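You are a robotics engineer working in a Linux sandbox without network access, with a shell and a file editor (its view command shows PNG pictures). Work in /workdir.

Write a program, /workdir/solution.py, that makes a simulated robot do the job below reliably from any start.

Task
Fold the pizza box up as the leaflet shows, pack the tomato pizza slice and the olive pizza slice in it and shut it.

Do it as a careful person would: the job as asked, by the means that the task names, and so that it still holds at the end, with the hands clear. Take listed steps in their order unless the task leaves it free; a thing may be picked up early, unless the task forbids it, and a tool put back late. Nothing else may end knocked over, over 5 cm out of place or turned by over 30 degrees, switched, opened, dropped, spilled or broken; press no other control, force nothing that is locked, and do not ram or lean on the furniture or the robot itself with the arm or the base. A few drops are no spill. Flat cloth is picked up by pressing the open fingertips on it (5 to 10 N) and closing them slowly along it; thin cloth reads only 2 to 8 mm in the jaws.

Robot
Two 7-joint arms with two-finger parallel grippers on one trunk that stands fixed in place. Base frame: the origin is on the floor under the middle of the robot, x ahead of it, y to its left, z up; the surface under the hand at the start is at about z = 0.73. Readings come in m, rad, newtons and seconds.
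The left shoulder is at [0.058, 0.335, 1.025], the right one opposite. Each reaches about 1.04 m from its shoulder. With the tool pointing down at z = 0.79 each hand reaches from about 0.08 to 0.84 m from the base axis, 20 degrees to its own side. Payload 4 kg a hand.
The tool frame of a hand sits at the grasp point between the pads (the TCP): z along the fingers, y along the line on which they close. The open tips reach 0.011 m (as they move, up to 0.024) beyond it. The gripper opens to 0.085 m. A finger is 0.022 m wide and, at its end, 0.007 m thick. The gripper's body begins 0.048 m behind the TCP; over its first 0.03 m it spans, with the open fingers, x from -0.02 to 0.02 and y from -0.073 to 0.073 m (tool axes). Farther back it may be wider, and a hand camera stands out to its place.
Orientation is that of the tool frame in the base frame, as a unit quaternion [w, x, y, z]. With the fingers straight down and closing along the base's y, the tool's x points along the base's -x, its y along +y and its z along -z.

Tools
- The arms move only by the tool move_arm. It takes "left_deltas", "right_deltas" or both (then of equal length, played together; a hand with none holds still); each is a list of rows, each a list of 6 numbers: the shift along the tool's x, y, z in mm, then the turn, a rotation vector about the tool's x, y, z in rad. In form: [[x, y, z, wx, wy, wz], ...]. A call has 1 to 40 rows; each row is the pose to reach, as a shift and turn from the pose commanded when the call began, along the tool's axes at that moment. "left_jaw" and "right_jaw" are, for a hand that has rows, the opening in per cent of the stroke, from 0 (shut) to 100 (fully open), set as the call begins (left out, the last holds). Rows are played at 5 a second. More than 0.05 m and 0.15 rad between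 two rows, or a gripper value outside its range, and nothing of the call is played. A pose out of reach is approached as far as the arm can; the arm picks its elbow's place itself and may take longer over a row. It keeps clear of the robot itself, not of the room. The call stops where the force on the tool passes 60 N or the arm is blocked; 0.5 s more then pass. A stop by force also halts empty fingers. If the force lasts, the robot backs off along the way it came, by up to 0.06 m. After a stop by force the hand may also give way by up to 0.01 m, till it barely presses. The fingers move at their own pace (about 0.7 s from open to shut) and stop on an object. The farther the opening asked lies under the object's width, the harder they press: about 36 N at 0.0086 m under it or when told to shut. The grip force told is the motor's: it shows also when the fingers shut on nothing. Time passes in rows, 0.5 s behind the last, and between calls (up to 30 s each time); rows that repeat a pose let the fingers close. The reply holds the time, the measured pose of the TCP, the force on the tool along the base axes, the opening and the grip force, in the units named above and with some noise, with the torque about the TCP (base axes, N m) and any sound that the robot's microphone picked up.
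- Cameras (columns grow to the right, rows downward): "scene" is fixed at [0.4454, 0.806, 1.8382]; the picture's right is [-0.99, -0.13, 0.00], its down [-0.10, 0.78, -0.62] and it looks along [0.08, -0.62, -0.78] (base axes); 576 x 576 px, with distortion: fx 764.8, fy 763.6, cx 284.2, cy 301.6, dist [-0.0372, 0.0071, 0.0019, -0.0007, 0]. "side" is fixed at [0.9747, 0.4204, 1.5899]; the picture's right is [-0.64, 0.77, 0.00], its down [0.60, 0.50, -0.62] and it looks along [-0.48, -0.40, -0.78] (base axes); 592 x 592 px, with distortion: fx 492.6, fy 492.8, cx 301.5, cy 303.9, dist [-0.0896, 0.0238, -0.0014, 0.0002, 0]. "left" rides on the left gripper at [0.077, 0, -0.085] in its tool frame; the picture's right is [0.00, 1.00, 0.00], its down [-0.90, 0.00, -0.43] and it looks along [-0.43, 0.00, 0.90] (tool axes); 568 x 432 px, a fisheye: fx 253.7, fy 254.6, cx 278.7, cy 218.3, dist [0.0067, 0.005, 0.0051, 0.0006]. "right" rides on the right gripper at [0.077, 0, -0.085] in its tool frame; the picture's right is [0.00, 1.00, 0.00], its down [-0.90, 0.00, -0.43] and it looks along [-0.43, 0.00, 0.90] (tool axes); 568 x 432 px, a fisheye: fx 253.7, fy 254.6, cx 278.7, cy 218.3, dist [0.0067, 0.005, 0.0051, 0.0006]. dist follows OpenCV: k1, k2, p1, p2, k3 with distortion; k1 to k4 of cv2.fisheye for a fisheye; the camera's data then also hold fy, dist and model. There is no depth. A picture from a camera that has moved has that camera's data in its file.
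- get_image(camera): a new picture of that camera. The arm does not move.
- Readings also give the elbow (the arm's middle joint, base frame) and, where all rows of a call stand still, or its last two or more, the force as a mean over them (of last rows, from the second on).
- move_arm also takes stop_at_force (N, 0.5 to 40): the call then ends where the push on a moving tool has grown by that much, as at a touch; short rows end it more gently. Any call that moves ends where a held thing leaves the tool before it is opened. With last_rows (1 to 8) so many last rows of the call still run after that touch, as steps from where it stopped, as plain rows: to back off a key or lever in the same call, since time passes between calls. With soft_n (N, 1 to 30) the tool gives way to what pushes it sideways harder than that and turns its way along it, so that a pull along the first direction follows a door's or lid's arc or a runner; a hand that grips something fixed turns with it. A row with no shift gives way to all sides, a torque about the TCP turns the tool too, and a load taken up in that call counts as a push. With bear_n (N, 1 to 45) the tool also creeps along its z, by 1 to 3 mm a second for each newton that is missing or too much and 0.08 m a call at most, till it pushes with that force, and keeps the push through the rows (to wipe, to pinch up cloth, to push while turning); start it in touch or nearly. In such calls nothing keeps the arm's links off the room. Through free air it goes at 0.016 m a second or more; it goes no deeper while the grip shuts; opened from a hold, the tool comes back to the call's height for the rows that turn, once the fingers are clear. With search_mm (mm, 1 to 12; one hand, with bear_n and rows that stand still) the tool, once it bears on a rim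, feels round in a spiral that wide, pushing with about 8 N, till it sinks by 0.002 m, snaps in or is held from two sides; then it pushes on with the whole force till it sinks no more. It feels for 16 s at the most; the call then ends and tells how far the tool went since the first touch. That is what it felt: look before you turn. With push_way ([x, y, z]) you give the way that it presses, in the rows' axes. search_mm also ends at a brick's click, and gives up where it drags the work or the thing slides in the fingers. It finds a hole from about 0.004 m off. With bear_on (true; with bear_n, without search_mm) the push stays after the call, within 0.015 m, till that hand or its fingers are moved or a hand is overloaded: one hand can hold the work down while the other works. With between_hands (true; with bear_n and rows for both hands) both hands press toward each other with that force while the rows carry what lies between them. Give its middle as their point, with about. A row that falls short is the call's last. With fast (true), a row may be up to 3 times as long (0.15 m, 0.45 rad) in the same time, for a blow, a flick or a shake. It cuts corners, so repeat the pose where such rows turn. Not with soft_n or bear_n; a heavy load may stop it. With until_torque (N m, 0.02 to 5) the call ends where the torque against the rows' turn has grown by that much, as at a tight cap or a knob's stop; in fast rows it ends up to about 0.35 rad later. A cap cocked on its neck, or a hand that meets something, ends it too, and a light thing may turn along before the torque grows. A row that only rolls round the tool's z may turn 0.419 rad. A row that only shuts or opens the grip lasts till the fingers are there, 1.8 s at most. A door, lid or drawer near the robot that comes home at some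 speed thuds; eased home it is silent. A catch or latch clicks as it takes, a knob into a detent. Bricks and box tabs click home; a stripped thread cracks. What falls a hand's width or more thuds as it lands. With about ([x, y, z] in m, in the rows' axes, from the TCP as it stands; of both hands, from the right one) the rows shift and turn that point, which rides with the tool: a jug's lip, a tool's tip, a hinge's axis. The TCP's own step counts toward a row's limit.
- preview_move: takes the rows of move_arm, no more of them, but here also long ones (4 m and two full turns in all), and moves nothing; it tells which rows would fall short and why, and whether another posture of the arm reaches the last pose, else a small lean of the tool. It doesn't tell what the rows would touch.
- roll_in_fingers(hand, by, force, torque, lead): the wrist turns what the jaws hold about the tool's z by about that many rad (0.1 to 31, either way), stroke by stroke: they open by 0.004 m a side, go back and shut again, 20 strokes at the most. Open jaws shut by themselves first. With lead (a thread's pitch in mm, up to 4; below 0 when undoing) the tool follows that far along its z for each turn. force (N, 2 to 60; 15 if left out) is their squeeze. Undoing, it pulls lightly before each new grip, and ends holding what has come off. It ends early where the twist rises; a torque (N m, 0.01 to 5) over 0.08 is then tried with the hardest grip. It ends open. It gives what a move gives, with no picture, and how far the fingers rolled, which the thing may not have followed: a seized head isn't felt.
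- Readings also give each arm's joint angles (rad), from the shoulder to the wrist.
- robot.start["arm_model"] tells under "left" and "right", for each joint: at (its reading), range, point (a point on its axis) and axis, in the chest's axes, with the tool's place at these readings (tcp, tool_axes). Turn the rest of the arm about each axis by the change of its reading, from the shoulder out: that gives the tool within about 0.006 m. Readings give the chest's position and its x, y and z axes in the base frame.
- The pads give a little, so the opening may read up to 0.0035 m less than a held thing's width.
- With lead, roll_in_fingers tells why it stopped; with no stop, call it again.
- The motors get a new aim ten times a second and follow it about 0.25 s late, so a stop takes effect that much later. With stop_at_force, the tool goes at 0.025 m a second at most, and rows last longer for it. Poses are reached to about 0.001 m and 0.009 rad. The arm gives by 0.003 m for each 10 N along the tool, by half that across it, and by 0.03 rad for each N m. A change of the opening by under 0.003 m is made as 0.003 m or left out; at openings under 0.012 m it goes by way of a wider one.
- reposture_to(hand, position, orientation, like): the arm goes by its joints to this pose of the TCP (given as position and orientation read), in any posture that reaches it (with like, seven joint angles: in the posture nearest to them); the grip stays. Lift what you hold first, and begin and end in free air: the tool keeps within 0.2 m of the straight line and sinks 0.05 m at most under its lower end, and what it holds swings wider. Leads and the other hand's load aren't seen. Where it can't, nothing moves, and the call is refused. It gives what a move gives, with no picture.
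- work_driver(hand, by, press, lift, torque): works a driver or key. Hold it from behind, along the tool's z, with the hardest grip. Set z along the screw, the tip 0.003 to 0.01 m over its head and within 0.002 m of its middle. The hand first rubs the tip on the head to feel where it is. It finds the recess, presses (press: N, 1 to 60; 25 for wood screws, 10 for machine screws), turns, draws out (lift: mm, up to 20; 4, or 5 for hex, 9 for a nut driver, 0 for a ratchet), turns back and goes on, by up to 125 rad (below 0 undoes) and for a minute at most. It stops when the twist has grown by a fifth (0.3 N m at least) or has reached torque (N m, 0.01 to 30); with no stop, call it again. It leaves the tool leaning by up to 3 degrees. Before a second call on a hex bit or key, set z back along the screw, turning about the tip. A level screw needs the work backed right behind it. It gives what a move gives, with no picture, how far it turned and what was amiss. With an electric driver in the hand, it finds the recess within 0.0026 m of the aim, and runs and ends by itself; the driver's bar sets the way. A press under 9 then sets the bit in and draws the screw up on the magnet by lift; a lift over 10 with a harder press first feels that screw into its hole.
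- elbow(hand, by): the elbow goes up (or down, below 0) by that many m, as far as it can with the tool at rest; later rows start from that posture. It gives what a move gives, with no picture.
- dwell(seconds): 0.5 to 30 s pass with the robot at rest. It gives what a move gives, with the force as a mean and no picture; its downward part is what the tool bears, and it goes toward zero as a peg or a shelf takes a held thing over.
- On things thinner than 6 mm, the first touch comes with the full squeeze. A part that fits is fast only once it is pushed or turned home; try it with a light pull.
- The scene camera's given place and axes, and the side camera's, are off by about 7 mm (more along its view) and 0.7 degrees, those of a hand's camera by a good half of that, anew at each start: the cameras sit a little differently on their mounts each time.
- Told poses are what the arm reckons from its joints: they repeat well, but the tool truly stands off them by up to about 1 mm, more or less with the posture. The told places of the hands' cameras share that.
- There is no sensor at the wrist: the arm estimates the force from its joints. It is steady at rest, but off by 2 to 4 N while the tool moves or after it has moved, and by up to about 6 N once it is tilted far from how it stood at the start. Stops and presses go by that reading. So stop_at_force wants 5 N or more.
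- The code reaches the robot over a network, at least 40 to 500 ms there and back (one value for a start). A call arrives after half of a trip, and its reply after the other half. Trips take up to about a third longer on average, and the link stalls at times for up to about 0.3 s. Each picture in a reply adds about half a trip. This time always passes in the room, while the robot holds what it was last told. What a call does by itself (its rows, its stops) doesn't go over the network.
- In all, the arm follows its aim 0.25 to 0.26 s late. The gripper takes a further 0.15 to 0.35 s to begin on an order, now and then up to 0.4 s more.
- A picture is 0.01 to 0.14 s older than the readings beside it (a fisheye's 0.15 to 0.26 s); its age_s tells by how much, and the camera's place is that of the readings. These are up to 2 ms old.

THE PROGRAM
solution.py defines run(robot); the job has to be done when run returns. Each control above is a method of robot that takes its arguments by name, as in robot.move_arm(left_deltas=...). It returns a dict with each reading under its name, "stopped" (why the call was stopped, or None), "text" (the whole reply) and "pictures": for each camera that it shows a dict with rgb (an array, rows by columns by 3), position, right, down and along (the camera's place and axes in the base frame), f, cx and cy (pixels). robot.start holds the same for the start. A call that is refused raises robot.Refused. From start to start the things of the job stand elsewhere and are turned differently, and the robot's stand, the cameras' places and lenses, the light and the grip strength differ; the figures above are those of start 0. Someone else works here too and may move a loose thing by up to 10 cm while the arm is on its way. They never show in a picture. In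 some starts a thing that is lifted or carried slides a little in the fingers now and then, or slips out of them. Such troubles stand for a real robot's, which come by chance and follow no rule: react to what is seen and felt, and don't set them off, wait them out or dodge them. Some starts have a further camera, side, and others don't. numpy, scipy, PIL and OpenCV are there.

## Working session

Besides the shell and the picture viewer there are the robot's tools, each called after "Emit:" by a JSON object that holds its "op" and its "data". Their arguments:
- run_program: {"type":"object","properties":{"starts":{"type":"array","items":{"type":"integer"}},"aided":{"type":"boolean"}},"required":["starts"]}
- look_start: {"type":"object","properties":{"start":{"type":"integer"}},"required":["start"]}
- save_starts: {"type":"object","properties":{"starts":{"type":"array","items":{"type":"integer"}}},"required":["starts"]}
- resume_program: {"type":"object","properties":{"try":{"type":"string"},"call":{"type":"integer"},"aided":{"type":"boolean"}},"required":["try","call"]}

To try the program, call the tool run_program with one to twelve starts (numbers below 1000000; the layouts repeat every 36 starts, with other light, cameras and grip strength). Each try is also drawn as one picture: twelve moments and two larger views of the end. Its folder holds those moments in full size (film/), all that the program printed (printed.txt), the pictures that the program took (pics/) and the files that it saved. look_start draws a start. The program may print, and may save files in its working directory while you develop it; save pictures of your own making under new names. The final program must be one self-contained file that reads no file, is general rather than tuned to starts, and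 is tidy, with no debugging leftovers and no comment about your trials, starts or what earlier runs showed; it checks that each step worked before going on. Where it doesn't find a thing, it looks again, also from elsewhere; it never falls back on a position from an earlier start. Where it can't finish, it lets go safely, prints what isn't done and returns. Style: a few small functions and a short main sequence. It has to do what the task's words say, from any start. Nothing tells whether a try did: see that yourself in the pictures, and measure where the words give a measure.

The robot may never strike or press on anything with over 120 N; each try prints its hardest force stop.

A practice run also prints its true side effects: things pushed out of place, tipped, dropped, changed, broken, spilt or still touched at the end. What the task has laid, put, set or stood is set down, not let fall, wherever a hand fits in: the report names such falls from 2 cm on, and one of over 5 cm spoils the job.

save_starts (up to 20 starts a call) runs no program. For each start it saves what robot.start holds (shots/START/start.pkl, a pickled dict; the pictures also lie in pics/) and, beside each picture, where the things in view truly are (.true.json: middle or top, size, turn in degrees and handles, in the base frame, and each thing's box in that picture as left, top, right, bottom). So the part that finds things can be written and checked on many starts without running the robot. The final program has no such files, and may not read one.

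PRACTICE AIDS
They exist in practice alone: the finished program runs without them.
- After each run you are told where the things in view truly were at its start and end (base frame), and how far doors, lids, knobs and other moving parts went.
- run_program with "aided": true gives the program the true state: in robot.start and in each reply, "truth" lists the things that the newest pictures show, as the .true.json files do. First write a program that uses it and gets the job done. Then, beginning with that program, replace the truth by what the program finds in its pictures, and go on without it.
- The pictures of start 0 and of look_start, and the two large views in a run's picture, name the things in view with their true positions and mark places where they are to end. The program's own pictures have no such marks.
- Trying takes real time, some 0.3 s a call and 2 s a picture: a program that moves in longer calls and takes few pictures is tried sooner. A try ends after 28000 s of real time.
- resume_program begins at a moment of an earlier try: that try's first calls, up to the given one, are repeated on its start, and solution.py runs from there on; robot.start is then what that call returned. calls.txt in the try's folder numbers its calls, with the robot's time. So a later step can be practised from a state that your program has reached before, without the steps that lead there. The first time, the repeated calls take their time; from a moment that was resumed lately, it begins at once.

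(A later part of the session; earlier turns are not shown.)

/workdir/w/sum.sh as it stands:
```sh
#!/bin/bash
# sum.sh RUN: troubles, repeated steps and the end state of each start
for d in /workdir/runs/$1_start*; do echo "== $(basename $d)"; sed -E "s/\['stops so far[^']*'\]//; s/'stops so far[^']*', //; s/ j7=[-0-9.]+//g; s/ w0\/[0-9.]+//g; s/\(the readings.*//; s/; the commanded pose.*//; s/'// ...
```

Emit:
{"op": "run_program", "data": {"starts": [1008,1022,1042], "aided": true}}

```text
start 1008: the program ran to its end; ended at 808 s after 376 calls; force stops 0; side effects: none; picture: runs/097_start1008/film.png
truly, at the start (base frame, m): pizza box middle [0.588, -0.156, 0.731], turned 171.0 degrees; tomato pizza slice middle [0.505, 0.241, 0.75], turned 78.0 degrees; pizza box inside top [0.588, -0.157, 0.732], turned 171.0 degrees; olive pizza slice middle [0.59, 0.225, 0.75], turned 83.0 degrees; pizza box right side middle [0.473, -0.137, 0.731], turned to 0.0 degrees (shut 90.0, open 0.0); serving board middle [0.548, 0.233, 0.736], turned -10.0 degrees; pizza box right back ear middle [0.454, -0.256, 0.731], turned to 0.0 degrees (shut 90.0, open 0.0); pizza box back wall middle [0.569, -0.275, 0.731], turned to -0.0 degrees (shut 90.0, open 0.0); pizza box right front ear middle [0.493, -0.017, 0.731], turned to -0.0 degrees (shut 90.0, open 0.0); pizza box front wall middle [0.608, -0.037, 0.731], turned to -0.0 degrees (shut 90.0, open 0.0); pizza box wall top middle [0.612, -0.009, 0.731], turned to -0.0 degrees (shut 90.0, open 0.0); pizza box left side middle [0.704, -0.175, 0.731], turned to 0.0 degrees (shut 90.0, open 0.0); pizza box inner wall middle [0.617, 0.019, 0.731], turned to -0.0 degrees (shut 90.0, open 0.0); pizza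 box left back ear middle [0.685, -0.293, 0.731], turned to 0.0 degrees (shut 90.0, open 0.0); pizza box left front ear middle [0.723, -0.055, 0.731], turned to -0.0 degrees (shut 90.0, open 0.0); pizza box right lid wing middle [0.443, -0.377, 0.731], turned to 0.0 degrees (shut 90.0, open 0.0)
truly, at the end (base frame, m): pizza box middle [0.439, -0.007, 0.731], turned 179.0 degrees; tomato pizza slice middle [0.439, -0.057, 0.74], turned 179.0 degrees; pizza box inside top [0.439, -0.008, 0.732], turned 179.0 degrees; olive pizza slice middle [0.441, 0.017, 0.74], turned 179.0 degrees; pizza box wall top middle [0.44, 0.085, 0.783], turned to 94.0 degrees (shut 90.0, open 0.0); pizza box lid middle [0.439, -0.013, 0.783], turned to 92.2 degrees (shut 90.0, open 0.0); pizza box lid flap middle [0.44, 0.079, 0.761], turned to 87.7 degrees (shut 90.0, open 0.0); pizza box front wall middle [0.44, 0.088, 0.757], turned to 89.5 degrees (shut 90.0, open 0.0); pizza box inner wall middle [0.44, 0.082, 0.757], turned to 85.2 degrees (shut 90.0, open 0.0); pizza box right front ear middle [0.379, 0.086, 0.757], turned to 89.6 degrees (shut 90.0, open 0.0); pizza box left front ear middle [0.502, 0.084, 0.757], turned to 89.6 degrees (shut 90.0, open 0.0); pizza box right lid wing middle [0.352, -0.007, 0.762], turned to 93.5 degrees (shut 90.0, open 0.0); pizza box back wall middle [0.437, -0.103, 0.757], turned to 87.9 degrees (shut 90.0, open 0.0); pizza box right side middle [0.348, -0.006, 0.757], turned to 89.7 degrees (shut 90.0, open 0.0); pizza box right back ear middle [0.373, -0.097, 0.757], turned to 92.0 degrees (shut 90.0, open 0.0); pizza box left back ear middle [0.5, -0.1, 0.757], turned to 91.7 degrees (shut 90.0, open 0.0)
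truly, parts that move: pizza box right side turns from 90 (shut) to 0 (open) degrees: 0 at the start, 0 to 148.8 on the way, 89.7 at the end; pizza box right back ear turns from 90 (shut) to 0 (open) degrees: 0 at the start, -27.2 to 156.8 on the way, 92 at the end; pizza box back wall turns from 90 (shut) to 0 (open) degrees: -0 at the start, -4.5 to 90.5 on the way, 87.9 at the end; pizza box right front ear turns from 90 (shut) to 0 (open) degrees: -0 at the start, -27.3 to 172 on the way, 89.6 at the end; pizza box front wall turns from 90 (shut) to 0 (open) degrees: -0 at the start, -0.1 to 90.9 on the way, 89.5 at the end; pizza box wall top turns from 90 (shut) to 0 (open) degrees: -0 at the start, -0 to 98 on the way, 94 at the end; pizza box left side turns from 90 (shut) to 0 (open) degrees: 0 at the start, 0 to 149.5 on the way, 89.7 at the end; pizza box inner wall turns from 90 (shut) to 0 (open) degrees: -0 at the start, -0 to 105.2 on the way, 85.2 at the end

start 1022: the program ran to its end; ended at 774 s after 363 calls; force stops 0; side effects: none; picture: runs/097_start1022/film.png
truly, at the start (base frame, m): pizza box middle [0.41, -0.141, 0.731], turned -160.0 degrees; tomato pizza slice middle [0.414, 0.141, 0.751], turned 77.0 degrees; pizza box inside top [0.41, -0.142, 0.732], turned -160.0 degrees; olive pizza slice middle [0.499, 0.125, 0.751], turned 82.0 degrees; serving board middle [0.456, 0.133, 0.737], turned -11.0 degrees; pizza box back wall middle [0.451, -0.254, 0.731], turned to 0.0 degrees (shut 90.0, open 0.0); pizza box lid middle [0.491, -0.364, 0.731], turned to 0.0 degrees (shut 90.0, open 0.0); pizza box left front ear middle [0.478, 0.013, 0.731], turned to 0.6 degrees (shut 90.0, open 0.0); pizza box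 right back ear middle [0.341, -0.294, 0.731], turned to 0.0 degrees (shut 90.0, open 0.0); pizza box left back ear middle [0.56, -0.214, 0.731], turned to 0.0 degrees (shut 90.0, open 0.0); pizza box right lid wing middle [0.39, -0.405, 0.731], turned to -0.0 degrees (shut 90.0, open 0.0); pizza box left lid wing middle [0.594, -0.331, 0.731], turned to 0.0 degrees (shut 90.0, open 0.0); pizza box inner wall middle [0.349, 0.025, 0.731], turned to -0.0 degrees (shut 90.0, open 0.0); pizza box right side middle [0.299, -0.181, 0.731], turned to -0.0 degrees (shut 90.0, open 0.0); pizza box left side middle [0.52, -0.101, 0.731], turned to 0.1 degrees (shut 90.0, open 0.0); pizza box lid flap middle [0.529, -0.471, 0.731], turned to -0.0 degrees (shut 90.0, open 0.0)
truly, at the end (base frame, m): pizza box middle [0.339, -0.098, 0.731], turned 180.0 degrees; tomato pizza slice middle [0.34, -0.156, 0.74], turned -179.0 degrees; pizza box inside top [0.339, -0.099, 0.732], turned 180.0 degrees; olive pizza slice middle [0.34, -0.085, 0.74], turned 180.0 degrees; pizza box wall top middle [0.339, -0.005, 0.783], turned to 93.7 degrees (shut 90.0, open 0.0); pizza box lid middle [0.339, -0.104, 0.782], turned to 92.6 degrees (shut 90.0, open 0.0); pizza box lid flap middle [0.339, -0.012, 0.76], turned to 87.2 degrees (shut 90.0, open 0.0); pizza box front wall middle [0.339, -0.003, 0.757], turned to 89.5 degrees (shut 90.0, open 0.0); pizza box inner wall middle [0.339, -0.008, 0.757], turned to 85.5 degrees (shut 90.0, open 0.0); pizza box right front ear middle [0.277, -0.005, 0.757], turned to 89.6 degrees (shut 90.0, open 0.0); pizza box left front ear middle [0.401, -0.006, 0.757], turned to 89.6 degrees (shut 90.0, open 0.0); pizza box right lid wing middle [0.253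, -0.099, 0.762], turned to 93.4 degrees (shut 90.0, open 0.0); pizza box back wall middle [0.339, -0.194, 0.757], turned to 87.7 degrees (shut 90.0, open 0.0); pizza box right side middle [0.248, -0.098, 0.757], turned to 89.6 degrees (shut 90.0, open 0.0); pizza box right back ear middle [0.275, -0.19, 0.757], turned to 89.5 degrees (shut 90.0, open 0.0); pizza box left back ear middle [0.402, -0.191, 0.757], turned to 89.5 degrees (shut 90.0, open 0.0)
truly, parts that move: pizza box back wall turns from 90 (shut) to 0 (open) degrees: 0 at the start, -2.9 to 90.5 on the way, 87.7 at the end; pizza box lid turns from 90 (shut) to 0 (open) degrees: 0 at the start, -2.6 to 92.6 on the way, 92.6 at the end; pizza box left front ear turns from 90 (shut) to 0 (open) degrees: 0.6 at the start, -27.7 to 157 on the way, 89.6 at the end; pizza box right back ear turns from 90 (shut) to 0 (open) degrees: 0 at the start, -25.7 to 157.1 on the way, 89.5 at the end; pizza box left back ear turns from 90 (shut) to 0 (open) degrees: 0 at the start, -27.7 to 158.2 on the way, 89.5 at the end; pizza box right lid wing turns from 90 (shut) to 0 (open) degrees: -0 at the start, -0.1 to 157.5 on the way, 93.4 at the end; pizza box left lid wing turns from 90 (shut) to 0 (open) degrees: 0 at the start, 0 to 157.5 on the way, 93.6 at the end; pizza box inner wall turns from 90 (shut) to 0 (open) degrees: -0 at the start, -0 to 106.2 on the way, 85.5 at the end

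start 1042: the program ran to its end; ended at 751 s after 365 calls; force stops 0; side effects: none; picture: runs/097_start1042/film.png
truly, at the start (base frame, m): pizza box middle [0.387, -0.286, 0.731], turned 178.0 degrees; tomato pizza slice middle [0.384, 0.073, 0.75], turned 152.0 degrees; pizza box inside top [0.387, -0.287, 0.732], turned 178.0 degrees; olive pizza slice middle [0.421, 0.15, 0.75], turned 157.0 degrees; pizza box left back ear middle [0.499, -0.411, 0.731], turned to 0.0 degrees (shut 90.0, open 0.0); pizza box left side middle [0.504, -0.291, 0.731], turned to 0.0 degrees (shut 90.0, open 0.0); pizza box back wall middle [0.382, -0.407, 0.731], turned to -0.0 degrees (shut 90.0, open 0.0); pizza box left lid wing middle [0.486, -0.532, 0.731], turned to 0.0 degrees (shut 90.0, open 0.0); serving board middle [0.403, 0.111, 0.736], turned 64.0 degrees; pizza box lid middle [0.378, -0.524, 0.731], turned to 0.0 degrees (shut 90.0, open 0.0); pizza box left front ear middle [0.509, -0.169, 0.731], turned to -0.0 degrees (shut 90.0, open 0.0); pizza box right back ear middle [0.266, -0.401, 0.731], turned to 0.0 degrees (shut 90.0, open 0.0); pizza box front wall middle [0.392, -0.165, 0.731], turned to -0.0 degrees (shut 90.0, open 0.0); pizza box right side middle [0.27, -0.281, 0.731], turned to 0.0 degrees (shut 90.0, open 0.0); pizza box leaflet middle [0.732, -0.177, 0.863], turned -94.0 degrees; pizza box right lid wing middle [0.269, -0.523, 0.731], turned to 0.0 degrees (shut 90.0, open 0.0)
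truly, at the end (base frame, m): pizza box middle [0.341, -0.14, 0.731], turned 180.0 degrees; tomato pizza slice middle [0.342, -0.193, 0.74], turned -180.0 degrees; pizza box inside top [0.341, -0.141, 0.732], turned 180.0 degrees; olive pizza slice middle [0.342, -0.12, 0.74], turned 179.0 degrees; pizza box wall top middle [0.341, -0.047, 0.783], turned to 93.8 degrees (shut 90.0, open 0.0); pizza box lid middle [0.341, -0.145, 0.782], turned to 92.9 degrees (shut 90.0, open 0.0); pizza box lid flap middle [0.341, -0.053, 0.759], turned to 87.0 degrees (shut 90.0, open 0.0); pizza box front wall middle [0.341, -0.045, 0.757], turned to 89.5 degrees (shut 90.0, open 0.0); pizza box inner wall middle [0.341, -0.05, 0.757], turned to 85.4 degrees (shut 90.0, open 0.0); pizza box right front ear middle [0.279, -0.047, 0.757], turned to 89.6 degrees (shut 90.0, open 0.0); pizza box left front ear middle [0.403, -0.047, 0.757], turned to 89.6 degrees (shut 90.0, open 0.0); pizza box back wall middle [0.34, -0.235, 0.757], turned to 87.8 degrees (shut 90.0, open 0.0); pizza box right back ear middle [0.277, -0.231, 0.757], turned to 90.3 degrees (shut 90.0, open 0.0); pizza box right side middle [0.249, -0.139, 0.757], turned to 89.7 degrees (shut 90.0, open 0.0); pizza box left back ear middle [0.404, -0.232, 0.757], turned to 90.2 degrees (shut 90.0, open 0.0); pizza box left lid wing middle [0.427, -0.142, 0.761], turned to 93.9 degrees (shut 90.0, open 0.0)
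truly, parts that move: pizza box left back ear turns from 90 (shut) to 0 (open) degrees: 0 at the start, -27.7 to 156.4 on the way, 90.2 at the end; pizza box left side turns from 90 (shut) to 0 (open) degrees: 0 at the start, 0 to 150 on the way, 89.7 at the end; pizza box back wall turns from 90 (shut) to 0 (open) degrees: -0 at the start, -2.2 to 90.5 on the way, 87.8 at the end; pizza box left lid wing turns from 90 (shut) to 0 (open) degrees: 0 at the start, 0 to 157.4 on the way, 93.9 at the end; pizza box lid turns from 90 (shut) to 0 (open) degrees: 0 at the start, -0.5 to 92.9 on the way, 92.9 at the end; pizza box left front ear turns from 90 (shut) to 0 (open) degrees: -0 at the start, -27.7 to 156.5 on the way, 89.6 at the end; pizza box right back ear turns from 90 (shut) to 0 (open) degrees: 0 at the start, -27.2 to 159.4 on the way, 90.3 at the end; pizza box front wall turns from 90 (shut) to 0 (open) degrees: -0 at the start, -0.1 to 90.9 on the way, 89.5 at the end
```

```bash
cd /workdir; w/sum.sh 097; for s in 1008 1022 1042; do grep -hE '\.hold [lr]|hold.bear' runs/097_start$s/log.txt | sed -E 's/ w[0-9].*//' | awk '{printf "%s %s%s%s%s", ($3=="hold.bear"?"":$3" "$4), $5,$6,$7, ($3=="hold.bear"?" | ":" ->")}' ; echo; done
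```

```text
== 097_start1008
!149 t332 lock_front.press_tabs l F[0, 2, 1] w32/1.7 iwall=70 nfear=93 [stopped in row 3 (left hand): the held thing left the tool
!159 t351 press_tabs.lift r F[-1, -1, 1] bwall=-0 box[505, -123, 731, 174, 0] [stopped in row 1 (left hand): the held thing left the tool
#END call 376 t807 {fwall: 90, wtop: 94, iwall: 85, bwall: 88, lid: 92, flap: 88, nside: 90, nwing: 94, nbear: 92, nfear: 90, fside: 90, fwing: 93, fbear: 92, ffear: 90}
== 097_start1022
!154 t342 lock_front.press_tabs l F[2, -1, 4] w32/0.5 wtop=82 iwall=64 nside=89 nfear=91 ffear=90 [stopped in row 3 (left hand): the held thing left the tool
!155 t342 lock_front.press_tabs l F[2, 0, 4] w31/0.4  [stopped in row 1 (left hand): the held thing left the tool
#END call 363 t774 {fwall: 90, wtop: 94, iwall: 86, bwall: 88, lid: 93, flap: 87, nside: 90, nwing: 93, nbear: 90, nfear: 90, fside: 90, fwing: 94, fbear: 90, ffear: 90}
== 097_start1042
!148 t322 lock_front.press_tabs l F[0, 2, 0] w32/0.2 wtop=96 iwall=47 nfear=90 ffear=90 [stopped in row 3 (left hand): the held thing left the tool
#END call 365 t750 {fwall: 90, wtop: 94, iwall: 85, bwall: 88, lid: 93, flap: 87, nside: 90, nwing: 93, nbear: 90, nfear: 90, fside: 90, fwing: 94, fbear: 90, ffear: 90}
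fold_side.hold r F[-1,0,0] -> F[-8,-5,31] | fold_side.hold l F[2,0,0] -> F[-2,5,30] | fold_ear.hold r F[-1,0,0] -> F[-8,-4,31] | fold_ear.hold r F[-1,0,-1] -> F[-7,-4,31] | fold_ear.hold r F[0,0,1] -> F[-8,-1,30] | fold_ear.hold l F[1,0,1] -> F[-6,7,30] | raise_front.hold r F[1,0,1] -> F[-6,-4,31] | press_tabs.hold r F[-1,0,0] -> F[-6,-5,30] | fold_flap.hold l F[0,0,1] -> F[-6,10,29] | raise_back.hold l F[0,0,6] -> F[-6,2,31] | fold_wing.hold r F[0,0,1] -> F[-6,-2,31] | fold_wing.hold l F[2,0,2] -> F[-2,9,31] | fold_flap.hold l F[0,0,1] -> F[-3,9,30] | 
fold_side.hold r F[1,-2,0] -> F[-2,-4,30] | fold_side.hold l F[-1,-1,4] -> F[-4,7,30] | fold_ear.hold r F[1,1,1] -> F[-1,0,30] | fold_ear.hold r F[0,2,0] -> F[-1,-1,29] | fold_ear.hold l F[0,0,2] -> F[-6,8,31] | fold_ear.hold l F[-1,0,3] -> F[-6,9,31] | raise_front.hold r F[1,0,0] -> F[0,-1,29] | press_tabs.hold r F[1,-1,0] -> F[-2,-2,30] | fold_flap.hold l F[-2,0,4] -> F[-4,8,30] | raise_back.hold l F[-1,1,4] -> F[-3,3,28] | fold_wing.hold r F[0,0,0] -> F[-2,-2,31] | fold_wing.hold l F[1,0,2] -> F[-3,9,30] | fold_flap.hold l F[-1,-1,2] -> F[-4,7,29] | 
fold_side.hold r F[-1,0,0] -> F[-4,-3,31] | fold_side.hold l F[-1,2,-2] -> F[-6,11,30] | fold_ear.hold r F[-3,1,-1] -> F[-6,-1,31] | fold_ear.hold r F[-1,2,-2] -> F[-6,0,31] | fold_ear.hold l F[-2,2,-4] -> F[-9,13,29] | fold_ear.hold l F[-2,0,-2] -> F[-8,10,31] | raise_front.hold r F[0,2,-1] -> F[-3,0,31] | press_tabs.hold r F[0,0,-1] -> F[-4,-2,31] | fold_flap.hold l F[-2,2,-1] -> F[-7,13,29] | raise_back.hold l F[-2,-2,2] -> F[-8,4,29] | fold_wing.hold r F[-1,0,-1] -> F[-6,-2,32] | fold_wing.hold l F[-1,1,-2] -> F[-6,12,29] | fold_flap.hold l F[-3,3,-1] -> F[-7,13,29] | 
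```

```bash
cd /workdir; ls runs | tail -4; grep -n "7 \* abs(sin(lean))" -A4 p/e_job.py; python3 w/mk.py final; wc -l solution.py; diff w/final_095.py solution.py; cp solution.py w/final_098.py
```

```text
096_start1012
097_start1008
097_start1022
097_start1042
62:        above, on = (self.at((*spot, z), camera, lean) for z in (80, 1 + 7 * abs(sin(lean))))
63-        self.arms.travel({holder: above, worker: hover}, gap=0)
64-        self.confirm(worker)
65-        self.arms.move({holder: on}, 100, pushing=True)
66-        self.arms.bear(holder)
1160 solution.py
597c597
<         above, on = (self.at((*spot, z), camera, lean) for z in (80, 5 + 7 * abs(sin(lean))))
---
>         above, on = (self.at((*spot, z), camera, lean) for z in (80, 1 + 7 * abs(sin(lean))))
600c600
<         self.arms.move({holder: on}, 120)
---
>         self.arms.move({holder: on}, 100, pushing=True)
```

Emit:
{"op": "run_program", "data": {"starts": [1044,1045,1046,1052,1054,1055,1057,1058,1059,1060,1061,1064]}}

```text
start 1044: the program ran to its end; ended at 798 s after 350 calls; force stops 0; side effects: none; picture: runs/098_start1044/film.png
truly, at the start (base frame, m): pizza box middle [0.588, -0.156, 0.731], turned 171.0 degrees; tomato pizza slice middle [0.506, 0.24, 0.75], turned 77.0 degrees; pizza box inside top [0.588, -0.157, 0.732], turned 171.0 degrees; olive pizza slice middle [0.59, 0.225, 0.75], turned 82.0 degrees; pizza box right side middle [0.473, -0.137, 0.731], turned to 0.0 degrees (shut 90.0, open 0.0); serving board middle [0.548, 0.232, 0.736], turned -11.0 degrees; pizza box right front ear middle [0.493, -0.018, 0.731], turned to -0.0 degrees (shut 90.0, open 0.0); pizza box front wall middle [0.608, -0.037, 0.731], turned to -0.0 degrees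 (shut 90.0, open 0.0); pizza box right back ear middle [0.454, -0.256, 0.731], turned to 0.0 degrees (shut 90.0, open 0.0); pizza box back wall middle [0.569, -0.275, 0.731], turned to -0.0 degrees (shut 90.0, open 0.0); pizza box wall top middle [0.612, -0.009, 0.731], turned to -0.0 degrees (shut 90.0, open 0.0); pizza box inner wall middle [0.617, 0.019, 0.731], turned to -0.0 degrees (shut 90.0, open 0.0); pizza box left side middle [0.704, -0.175, 0.731], turned to 0.0 degrees (shut 90.0, open 0.0); pizza box left front ear middle [0.723, -0.055, 0.731], turned to -0.0 degrees (shut 90.0, open 0.0); pizza box left back ear middle [0.684, -0.293, 0.731], turned to 0.0 degrees (shut 90.0, open 0.0); pizza box right lid wing middle [0.443, -0.377, 0.731], turned to 0.0 degrees (shut 90.0, open 0.0)
truly, at the end (base frame, m): pizza box middle [0.439, -0.009, 0.731], turned -180.0 degrees; tomato pizza slice middle [0.442, -0.057, 0.74], turned -178.0 degrees; pizza box inside top [0.439, -0.011, 0.732], turned -180.0 degrees; olive pizza slice middle [0.44, 0.015, 0.74], turned 179.0 degrees; pizza box wall top middle [0.439, 0.083, 0.783], turned to 94.0 degrees (shut 90.0, open 0.0); pizza box lid middle [0.439, -0.015, 0.781], turned to 93.3 degrees (shut 90.0, open 0.0); pizza box lid flap middle [0.439, 0.077, 0.757], turned to 86.5 degrees (shut 90.0, open 0.0); pizza box front wall middle [0.439, 0.085, 0.757], turned to 89.5 degrees (shut 90.0, open 0.0); pizza box inner wall middle [0.439, 0.08, 0.757], turned to 85.2 degrees (shut 90.0, open 0.0); pizza box right front ear middle [0.377, 0.083, 0.757], turned to 89.6 degrees (shut 90.0, open 0.0); pizza box left front ear middle [0.501, 0.083, 0.757], turned to 89.6 degrees (shut 90.0, open 0.0); pizza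 box back wall middle [0.439, -0.105, 0.757], turned to 87.8 degrees (shut 90.0, open 0.0); pizza box right lid wing middle [0.352, -0.012, 0.76], turned to 91.4 degrees (shut 90.0, open 0.0); pizza box right side middle [0.348, -0.01, 0.757], turned to 89.7 degrees (shut 90.0, open 0.0); pizza box left back ear middle [0.503, -0.102, 0.757], turned to 89.5 degrees (shut 90.0, open 0.0); pizza box left lid wing middle [0.525, -0.011, 0.76], turned to 93.7 degrees (shut 90.0, open 0.0)
truly, parts that move: pizza box right side turns from 90 (shut) to 0 (open) degrees: 0 at the start, 0 to 149.8 on the way, 89.7 at the end; pizza box right front ear turns from 90 (shut) to 0 (open) degrees: -0 at the start, -27.7 to 164.2 on the way, 89.6 at the end; pizza box front wall turns from 90 (shut) to 0 (open) degrees: -0 at the start, -0 to 90.8 on the way, 89.5 at the end; pizza box right back ear turns from 90 (shut) to 0 (open) degrees: 0 at the start, -27.7 to 157.7 on the way, 89.5 at the end; pizza box back wall turns from 90 (shut) to 0 (open) degrees: -0 at the start, -3.6 to 90.5 on the way, 87.8 at the end; pizza box wall top turns from 90 (shut) to 0 (open) degrees: -0 at the start, -0 to 98 on the way, 94 at the end; pizza box inner wall turns from 90 (shut) to 0 (open) degrees: -0 at the start, -0.3 to 105 on the way, 85.2 at the end; pizza box left side turns from 90 (shut) to 0 (open) degrees: 0 at the start, 0 to 147.9 on the way, 89.7 at the end

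start 1045: the program ran to its end; ended at 781 s after 355 calls; force stops 0; side effects: olive slice was dropped, not set down; olive pizza slice was let fall 5 cm into its place; picture: runs/098_start1045/film.png
truly, at the start (base frame, m): pizza box middle [0.456, -0.074, 0.731], turned 167.0 degrees; tomato pizza slice middle [0.486, 0.243, 0.75], turned 113.0 degrees; pizza box inside top [0.456, -0.076, 0.732], turned 167.0 degrees; olive pizza slice middle [0.565, 0.279, 0.75], turned 118.0 degrees; serving board middle [0.525, 0.261, 0.736], turned 25.0 degrees; bottle pump middle [0.601, 0.57, 0.796], turned 0.0 degrees; pizza box back wall middle [0.43, -0.192, 0.731], turned to -0.0 degrees (shut 90.0, open 0.0); pizza box right side middle [0.342, -0.049, 0.731], turned to 0.0 degrees (shut 90.0, open 0.0); pizza box left side middle [0.57, -0.1, 0.731], turned to 0.0 degrees (shut 90.0, open 0.0); pizza box front wall middle [0.482, 0.043, 0.731], turned to -0.0 degrees (shut 90.0, open 0.0); pizza box right back ear middle [0.316, -0.166, 0.731], turned to 0.0 degrees (shut 90.0, open 0.0); pizza box left back ear middle [0.544, -0.217, 0.731], turned to 0.0 degrees (shut 90.0, open 0.0); pizza box wall top middle [0.489, 0.071, 0.731], turned to -0.0 degrees (shut 90.0, open 0.0); pizza box right front ear middle [0.369, 0.07, 0.731], turned to -0.0 degrees (shut 90.0, open 0.0); pizza box left front ear middle [0.597, 0.019, 0.731], turned to -0.0 degrees (shut 90.0, open 0.0); pizza box inner wall middle [0.495, 0.098, 0.731], turned to -0.0 degrees (shut 90.0, open 0.0)
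truly, at the end (base frame, m): pizza box middle [0.391, -0.01, 0.731], turned 179.0 degrees; tomato pizza slice middle [0.392, -0.06, 0.74], turned 179.0 degrees; pizza box inside top [0.391, -0.011, 0.732], turned 179.0 degrees; olive pizza slice middle [0.407, 0.038, 0.74], turned 174.0 degrees; pizza box wall top middle [0.392, 0.082, 0.783], turned to 94.2 degrees (shut 90.0, open 0.0); pizza box lid middle [0.391, -0.015, 0.782], turned to 92.8 degrees (shut 90.0, open 0.0); pizza box lid flap middle [0.392, 0.076, 0.758], turned to 87.1 degrees (shut 90.0, open 0.0); pizza box front wall middle [0.392, 0.085, 0.757], turned to 89.5 degrees (shut 90.0, open 0.0); pizza box inner wall middle [0.392, 0.08, 0.757], turned to 85.0 degrees (shut 90.0, open 0.0); pizza box right front ear middle [0.33, 0.083, 0.757], turned to 89.6 degrees (shut 90.0, open 0.0); pizza box left front ear middle [0.454, 0.081, 0.757], turned to 89.6 degrees (shut 90.0, open 0.0); pizza box right lid wing middle [0.305, -0.011, 0.761], turned to 93.3 degrees (shut 90.0, open 0.0); pizza box back wall middle [0.39, -0.106, 0.757], turned to 88.0 degrees (shut 90.0, open 0.0); pizza box right back ear middle [0.326, -0.102, 0.757], turned to 89.5 degrees (shut 90.0, open 0.0); pizza box right side middle [0.3, -0.009, 0.757], turned to 89.7 degrees (shut 90.0, open 0.0); pizza box left back ear middle [0.453, -0.103, 0.757], turned to 89.5 degrees (shut 90.0, open 0.0)
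truly, parts that move: pizza box back wall turns from 90 (shut) to 0 (open) degrees: -0 at the start, -4.1 to 90.5 on the way, 88 at the end; pizza box right side turns from 90 (shut) to 0 (open) degrees: 0 at the start, 0 to 148.3 on the way, 89.7 at the end; pizza box left side turns from 90 (shut) to 0 (open) degrees: 0 at the start, 0 to 149.1 on the way, 89.7 at the end; pizza box front wall turns from 90 (shut) to 0 (open) degrees: -0 at the start, -0.1 to 90.9 on the way, 89.5 at the end; pizza box right back ear turns from 90 (shut) to 0 (open) degrees: 0 at the start, -25.9 to 155.9 on the way, 89.5 at the end; pizza box left back ear turns from 90 (shut) to 0 (open) degrees: 0 at the start, -27.7 to 157.1 on the way, 89.5 at the end; pizza box wall top turns from 90 (shut) to 0 (open) degrees: -0 at the start, -0 to 98 on the way, 94.2 at the end; pizza box right front ear turns from 90 (shut) to 0 (open) degrees: -0 at the start, -26 to 168.1 on the way, 89.6 at the end

start 1046: the program ran to its end; ended at 755 s after 369 calls; force stops 0; side effects: none; picture: runs/098_start1046/film.png
truly, at the start (base frame, m): pizza box middle [0.49, -0.229, 0.731], turned -175.0 degrees; tomato pizza slice middle [0.548, 0.195, 0.75], turned -70.0 degrees; pizza box inside top [0.49, -0.23, 0.732], turned -175.0 degrees; olive pizza slice middle [0.469, 0.163, 0.75], turned -65.0 degrees; pizza box front wall middle [0.479, -0.109, 0.731], turned to -0.0 degrees (shut 90.0, open 0.0); serving board middle [0.508, 0.179, 0.736], turned -158.0 degrees; pizza box left side middle [0.607, -0.218, 0.731], turned to 0.0 degrees (shut 90.0, open 0.0); pizza box wall top middle [0.476, -0.081, 0.731], turned to -0.0 degrees (shut 90.0, open 0.0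); pizza box left front ear middle [0.595, -0.098, 0.731], turned to -0.0 degrees (shut 90.0, open 0.0); pizza box right side middle [0.373, -0.24, 0.731], turned to 0.0 degrees (shut 90.0, open 0.0); pizza box leaflet middle [0.739, -0.273, 0.863], turned -88.0 degrees; pizza box inner wall middle [0.474, -0.053, 0.731], turned to -0.0 degrees (shut 90.0, open 0.0); pizza box back wall middle [0.501, -0.349, 0.731], turned to -0.0 degrees (shut 90.0, open 0.0); pizza box right front ear middle [0.362, -0.119, 0.731], turned to -0.0 degrees (shut 90.0, open 0.0); pizza box left back ear middle [0.617, -0.338, 0.731], turned to 0.0 degrees (shut 90.0, open 0.0); pizza box right back ear middle [0.385, -0.359, 0.731], turned to 0.0 degrees (shut 90.0, open 0.0)
truly, at the end (base frame, m): pizza box middle [0.389, -0.06, 0.731], turned 180.0 degrees; tomato pizza slice middle [0.393, -0.116, 0.74], turned -2.0 degrees; pizza box inside top [0.389, -0.061, 0.732], turned 180.0 degrees; olive pizza slice middle [0.392, -0.037, 0.74], turned 1.0 degrees; pizza box wall top middle [0.389, 0.032, 0.783], turned to 93.8 degrees (shut 90.0, open 0.0); pizza box lid middle [0.389, -0.066, 0.78], turned to 94.1 degrees (shut 90.0, open 0.0); pizza box front wall middle [0.389, 0.035, 0.757], turned to 89.5 degrees (shut 90.0, open 0.0); pizza box inner wall middle [0.389, 0.03, 0.757], turned to 85.4 degrees (shut 90.0, open 0.0); pizza box right front ear middle [0.327, 0.032, 0.757], turned to 89.6 degrees (shut 90.0, open 0.0); pizza box lid flap middle [0.389, 0.026, 0.755], turned to 85.8 degrees (shut 90.0, open 0.0); pizza box left front ear middle [0.451, 0.032, 0.757], turned to 89.6 degrees (shut 90.0, open 0.0); pizza box back wall middle [0.388, -0.156, 0.757], turned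 to 87.8 degrees (shut 90.0, open 0.0); pizza box right back ear middle [0.325, -0.152, 0.757], turned to 89.5 degrees (shut 90.0, open 0.0); pizza box right lid wing middle [0.302, -0.062, 0.759], turned to 93.2 degrees (shut 90.0, open 0.0); pizza box right side middle [0.297, -0.06, 0.757], turned to 89.8 degrees (shut 90.0, open 0.0); pizza box left back ear middle [0.452, -0.153, 0.757], turned to 89.5 degrees (shut 90.0, open 0.0)
truly, parts that move: pizza box front wall turns from 90 (shut) to 0 (open) degrees: -0 at the start, -0.1 to 90.8 on the way, 89.5 at the end; pizza box left side turns from 90 (shut) to 0 (open) degrees: 0 at the start, 0 to 149.6 on the way, 89.7 at the end; pizza box wall top turns from 90 (shut) to 0 (open) degrees: -0 at the start, -0 to 102.3 on the way, 93.8 at the end; pizza box left front ear turns from 90 (shut) to 0 (open) degrees: -0 at the start, -27.7 to 158.2 on the way, 89.6 at the end; pizza box right side turns from 90 (shut) to 0 (open) degrees: 0 at the start, 0 to 149.7 on the way, 89.8 at the end; pizza box inner wall turns from 90 (shut) to 0 (open) degrees: -0 at the start, -0 to 106.8 on the way, 85.4 at the end; pizza box back wall turns from 90 (shut) to 0 (open) degrees: -0 at the start, -3.2 to 90.5 on the way, 87.8 at the end; pizza box right front ear turns from 90 (shut) to 0 (open) degrees: -0 at the start, -27.7 to 168 on the way, 89.6 at the end
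the near wing: the edge has slipped

start 1052: the program ran to its end; ended at 846 s after 348 calls; force stops 0; side effects: none; picture: runs/098_start1052/film.png
truly, at the start (base frame, m): pizza box middle [0.452, -0.217, 0.731], turned -171.0 degrees; tomato pizza slice middle [0.474, 0.169, 0.75], turned 112.0 degrees; pizza box inside top [0.452, -0.218, 0.732], turned -171.0 degrees; olive pizza slice middle [0.553, 0.205, 0.75], turned 117.0 degrees; serving board middle [0.513, 0.187, 0.736], turned 24.0 degrees; pizza box left side middle [0.568, -0.199, 0.731], turned to 0.0 degrees (shut 90.0, open 0.0); pizza box back wall middle [0.471, -0.336, 0.731], turned to -0.0 degrees (shut 90.0, open 0.0); pizza box left back ear middle [0.586, -0.317, 0.731], turned to 0.0 degrees (shut 90.0, open 0.0); pizza box inner wall middle [0.424, -0.042, 0.731], turned to -0.0 degrees (shut 90.0, open 0.0); pizza box front wall middle [0.433, -0.098, 0.731], turned to -0.0 degrees (shut 90.0, open 0.0); pizza box right side middle [0.336, -0.235, 0.731], turned to 0.0 degrees (shut 90.0, open 0.0); pizza box left front ear middle [0.548, -0.079, 0.731], turned to -0.0 degrees (shut 90.0, open 0.0); pizza box right back ear middle [0.356, -0.354, 0.731], turned to 0.0 degrees (shut 90.0, open 0.0); pizza box wall top middle [0.429, -0.07, 0.731], turned to -0.0 degrees (shut 90.0, open 0.0); bottle pump middle [0.601, 0.52, 0.796], turned 0.0 degrees; pizza box leaflet middle [0.774, -0.175, 0.863], turned -83.0 degrees
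truly, at the end (base frame, m): pizza box middle [0.392, -0.055, 0.731], turned -180.0 degrees; tomato pizza slice middle [0.397, -0.104, 0.74], turned 178.0 degrees; pizza box inside top [0.392, -0.056, 0.732], turned -180.0 degrees; olive pizza slice middle [0.396, -0.034, 0.74], turned 179.0 degrees; pizza box wall top middle [0.392, 0.038, 0.783], turned to 94.2 degrees (shut 90.0, open 0.0); pizza box lid middle [0.392, -0.06, 0.783], turned to 92.5 degrees (shut 90.0, open 0.0); pizza box lid flap middle [0.392, 0.032, 0.76], turned to 87.4 degrees (shut 90.0, open 0.0); pizza box front wall middle [0.392, 0.04, 0.757], turned to 89.5 degrees (shut 90.0, open 0.0); pizza box inner wall middle [0.392, 0.035, 0.757], turned to 85.0 degrees (shut 90.0, open 0.0); pizza box right front ear middle [0.331, 0.038, 0.757], turned to 89.6 degrees (shut 90.0, open 0.0); pizza box left front ear middle [0.454, 0.038, 0.757], turned to 89.6 degrees (shut 90.0, open 0.0); pizza box right lid wing middle [0.306, -0.057, 0.762], turned to 93.2 degrees (shut 90.0, open 0.0); pizza box back wall middle [0.393, -0.15, 0.757], turned to 87.7 degrees (shut 90.0, open 0.0); pizza box right side middle [0.302, -0.055, 0.757], turned to 90.2 degrees (shut 90.0, open 0.0); pizza box right back ear middle [0.33, -0.147, 0.757], turned to 89.8 degrees (shut 90.0, open 0.0); pizza box left lid wing middle [0.478, -0.056, 0.762], turned to 94.0 degrees (shut 90.0, open 0.0)
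truly, parts that move: pizza box left side turns from 90 (shut) to 0 (open) degrees: 0 at the start, 0 to 148.1 on the way, 90.1 at the end; pizza box back wall turns from 90 (shut) to 0 (open) degrees: -0 at the start, -3.2 to 90.5 on the way, 87.7 at the end; pizza box left back ear turns from 90 (shut) to 0 (open) degrees: 0 at the start, -25.3 to 157.7 on the way, 89.7 at the end; pizza box inner wall turns from 90 (shut) to 0 (open) degrees: -0 at the start, -0 to 106 on the way, 85 at the end; pizza box front wall turns from 90 (shut) to 0 (open) degrees: -0 at the start, -0.1 to 90.9 on the way, 89.5 at the end; pizza box right side turns from 90 (shut) to 0 (open) degrees: 0 at the start, 0 to 149.6 on the way, 90.2 at the end; pizza box left front ear turns from 90 (shut) to 0 (open) degrees: -0 at the start, -25.3 to 158.1 on the way, 89.6 at the end; pizza box right back ear turns from 90 (shut) to 0 (open) degrees: 0 at the start, -27.7 to 156.7 on the way, 89.8 at the end

start 1054: the program ran to its end; ended at 891 s after 359 calls; force stops 0; side effects: none; picture: runs/098_start1054/film.png
truly, at the start (base frame, m): pizza box middle [0.345, -0.012, 0.731], turned -175.0 degrees; tomato pizza slice middle [0.508, 0.197, 0.751], turned -128.0 degrees; pizza box inside top [0.345, -0.013, 0.732], turned -175.0 degrees; olive pizza slice middle [0.439, 0.248, 0.751], turned -123.0 degrees; bottle pump middle [0.551, 0.57, 0.796], turned 0.0 degrees; pizza box left side middle [0.461, -0.003, 0.731], turned to 0.0 degrees (shut 90.0, open 0.0); pizza box back wall middle [0.355, -0.133, 0.731], turned to -0.0 degrees (shut 90.0, open 0.0); palm brush middle [0.63, 0.575, 0.774], turned 90.0 degrees; pizza box left back ear middle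 [0.471, -0.122, 0.731], turned to 0.0 degrees (shut 90.0, open 0.0); pizza box front wall middle [0.335, 0.108, 0.731], turned to -0.0 degrees (shut 90.0, open 0.0); pizza box right side middle [0.228, -0.022, 0.731], turned to -0.0 degrees (shut 90.0, open 0.0); pizza box left front ear middle [0.451, 0.118, 0.731], turned to -0.0 degrees (shut 90.0, open 0.0); pizza box wall top middle [0.332, 0.136, 0.731], turned to -0.0 degrees (shut 90.0, open 0.0); pizza box right back ear middle [0.238, -0.141, 0.731], turned to 0.0 degrees (shut 90.0, open 0.0); pizza box inner wall middle [0.33, 0.164, 0.731], turned to -0.0 degrees (shut 90.0, open 0.0); pizza box right front ear middle [0.218, 0.099, 0.731], turned to -0.0 degrees (shut 90.0, open 0.0)
truly, at the end (base frame, m): pizza box middle [0.339, -0.021, 0.731], turned -180.0 degrees; tomato pizza slice middle [0.341, -0.078, 0.74], turned 2.0 degrees; pizza box inside top [0.339, -0.023, 0.732], turned -180.0 degrees; olive pizza slice middle [0.341, -0.004, 0.74], turned -1.0 degrees; pizza box wall top middle [0.338, 0.071, 0.783], turned to 94.0 degrees (shut 90.0, open 0.0); pizza box lid middle [0.339, -0.027, 0.78], turned to 93.8 degrees (shut 90.0, open 0.0); pizza box front wall middle [0.338, 0.073, 0.757], turned to 89.5 degrees (shut 90.0, open 0.0); pizza box inner wall middle [0.338, 0.068, 0.757], turned to 85.2 degrees (shut 90.0, open 0.0); pizza box right front ear middle [0.277, 0.071, 0.757], turned to 89.6 degrees (shut 90.0, open 0.0); pizza box lid flap middle [0.338, 0.065, 0.756], turned to 86.1 degrees (shut 90.0, open 0.0); pizza box left front ear middle [0.4, 0.071, 0.757], turned to 89.6 degrees (shut 90.0, open 0.0); pizza box back wall middle [0.339, -0.117, 0.757], turned to 87.8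 degrees (shut 90.0, open 0.0); pizza box right back ear middle [0.276, -0.114, 0.757], turned to 89.5 degrees (shut 90.0, open 0.0); pizza box right lid wing middle [0.252, -0.024, 0.759], turned to 92.6 degrees (shut 90.0, open 0.0); pizza box right side middle [0.248, -0.022, 0.757], turned to 90.3 degrees (shut 90.0, open 0.0); pizza box left back ear middle [0.402, -0.114, 0.757], turned to 89.5 degrees (shut 90.0, open 0.0)
truly, parts that move: pizza box left side turns from 90 (shut) to 0 (open) degrees: 0 at the start, 0 to 148.9 on the way, 89.7 at the end; pizza box back wall turns from 90 (shut) to 0 (open) degrees: -0 at the start, -2.6 to 90.5 on the way, 87.8 at the end; pizza box left back ear turns from 90 (shut) to 0 (open) degrees: 0 at the start, -27.7 to 158 on the way, 89.5 at the end; pizza box front wall turns from 90 (shut) to 0 (open) degrees: -0 at the start, -0.1 to 90.9 on the way, 89.5 at the end; pizza box right side turns from 90 (shut) to 0 (open) degrees: -0 at the start, -0 to 151 on the way, 90.3 at the end; pizza box left front ear turns from 90 (shut) to 0 (open) degrees: -0 at the start, -27.7 to 159.4 on the way, 89.6 at the end; pizza box wall top turns from 90 (shut) to 0 (open) degrees: -0 at the start, -0 to 98 on the way, 94 at the end; pizza box right back ear turns from 90 (shut) to 0 (open) degrees: 0 at the start, -31.9 to 156.2 on the way, 89.5 at the end

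start 1055: the program ran to its end; ended at 754 s after 353 calls; force stops 0; side effects: none; picture: runs/098_start1055/film.png
truly, at the start (base frame, m): pizza box middle [0.522, -0.071, 0.731], turned -178.0 degrees; tomato pizza slice middle [0.638, 0.228, 0.75], turned -105.0 degrees; pizza box inside top [0.522, -0.072, 0.732], turned -178.0 degrees; olive pizza slice middle [0.554, 0.247, 0.75], turned -100.0 degrees; pizza box right back ear middle [0.409, -0.194, 0.731], turned to 0.0 degrees (shut 90.0, open 0.0); pizza box right side middle [0.405, -0.074, 0.731], turned to 0.0 degrees (shut 90.0, open 0.0); serving board middle [0.596, 0.237, 0.736], turned 167.0 degrees; pizza box back wall middle [0.526, -0.191, 0.731], turned to -0.0 degrees (shut 90.0, open 0.0); pizza box inner wall middle [0.517, 0.106, 0.731], turned to -0.0 degrees (shut 90.0, open 0.0); pizza box right lid wing middle [0.422, -0.316, 0.731], turned to 0.0 degrees (shut 90.0, open 0.0); pizza box lid middle [0.53, -0.308, 0.731], turned to 0.0 degrees (shut 90.0, open 0.0); pizza box wall top middle [0.518, 0.078, 0.731], turned to -0.0 degrees (shut 90.0, open 0.0); bottle pump middle [0.651, 0.52, 0.796], turned 0.0 degrees; pizza box right front ear middle [0.402, 0.047, 0.731], turned to -0.0 degrees (shut 90.0, open 0.0); pizza box left back ear middle [0.643, -0.187, 0.731], turned to 0.0 degrees (shut 90.0, open 0.0); pizza box front wall middle [0.519, 0.05, 0.731], turned to -0.0 degrees (shut 90.0, open 0.0)
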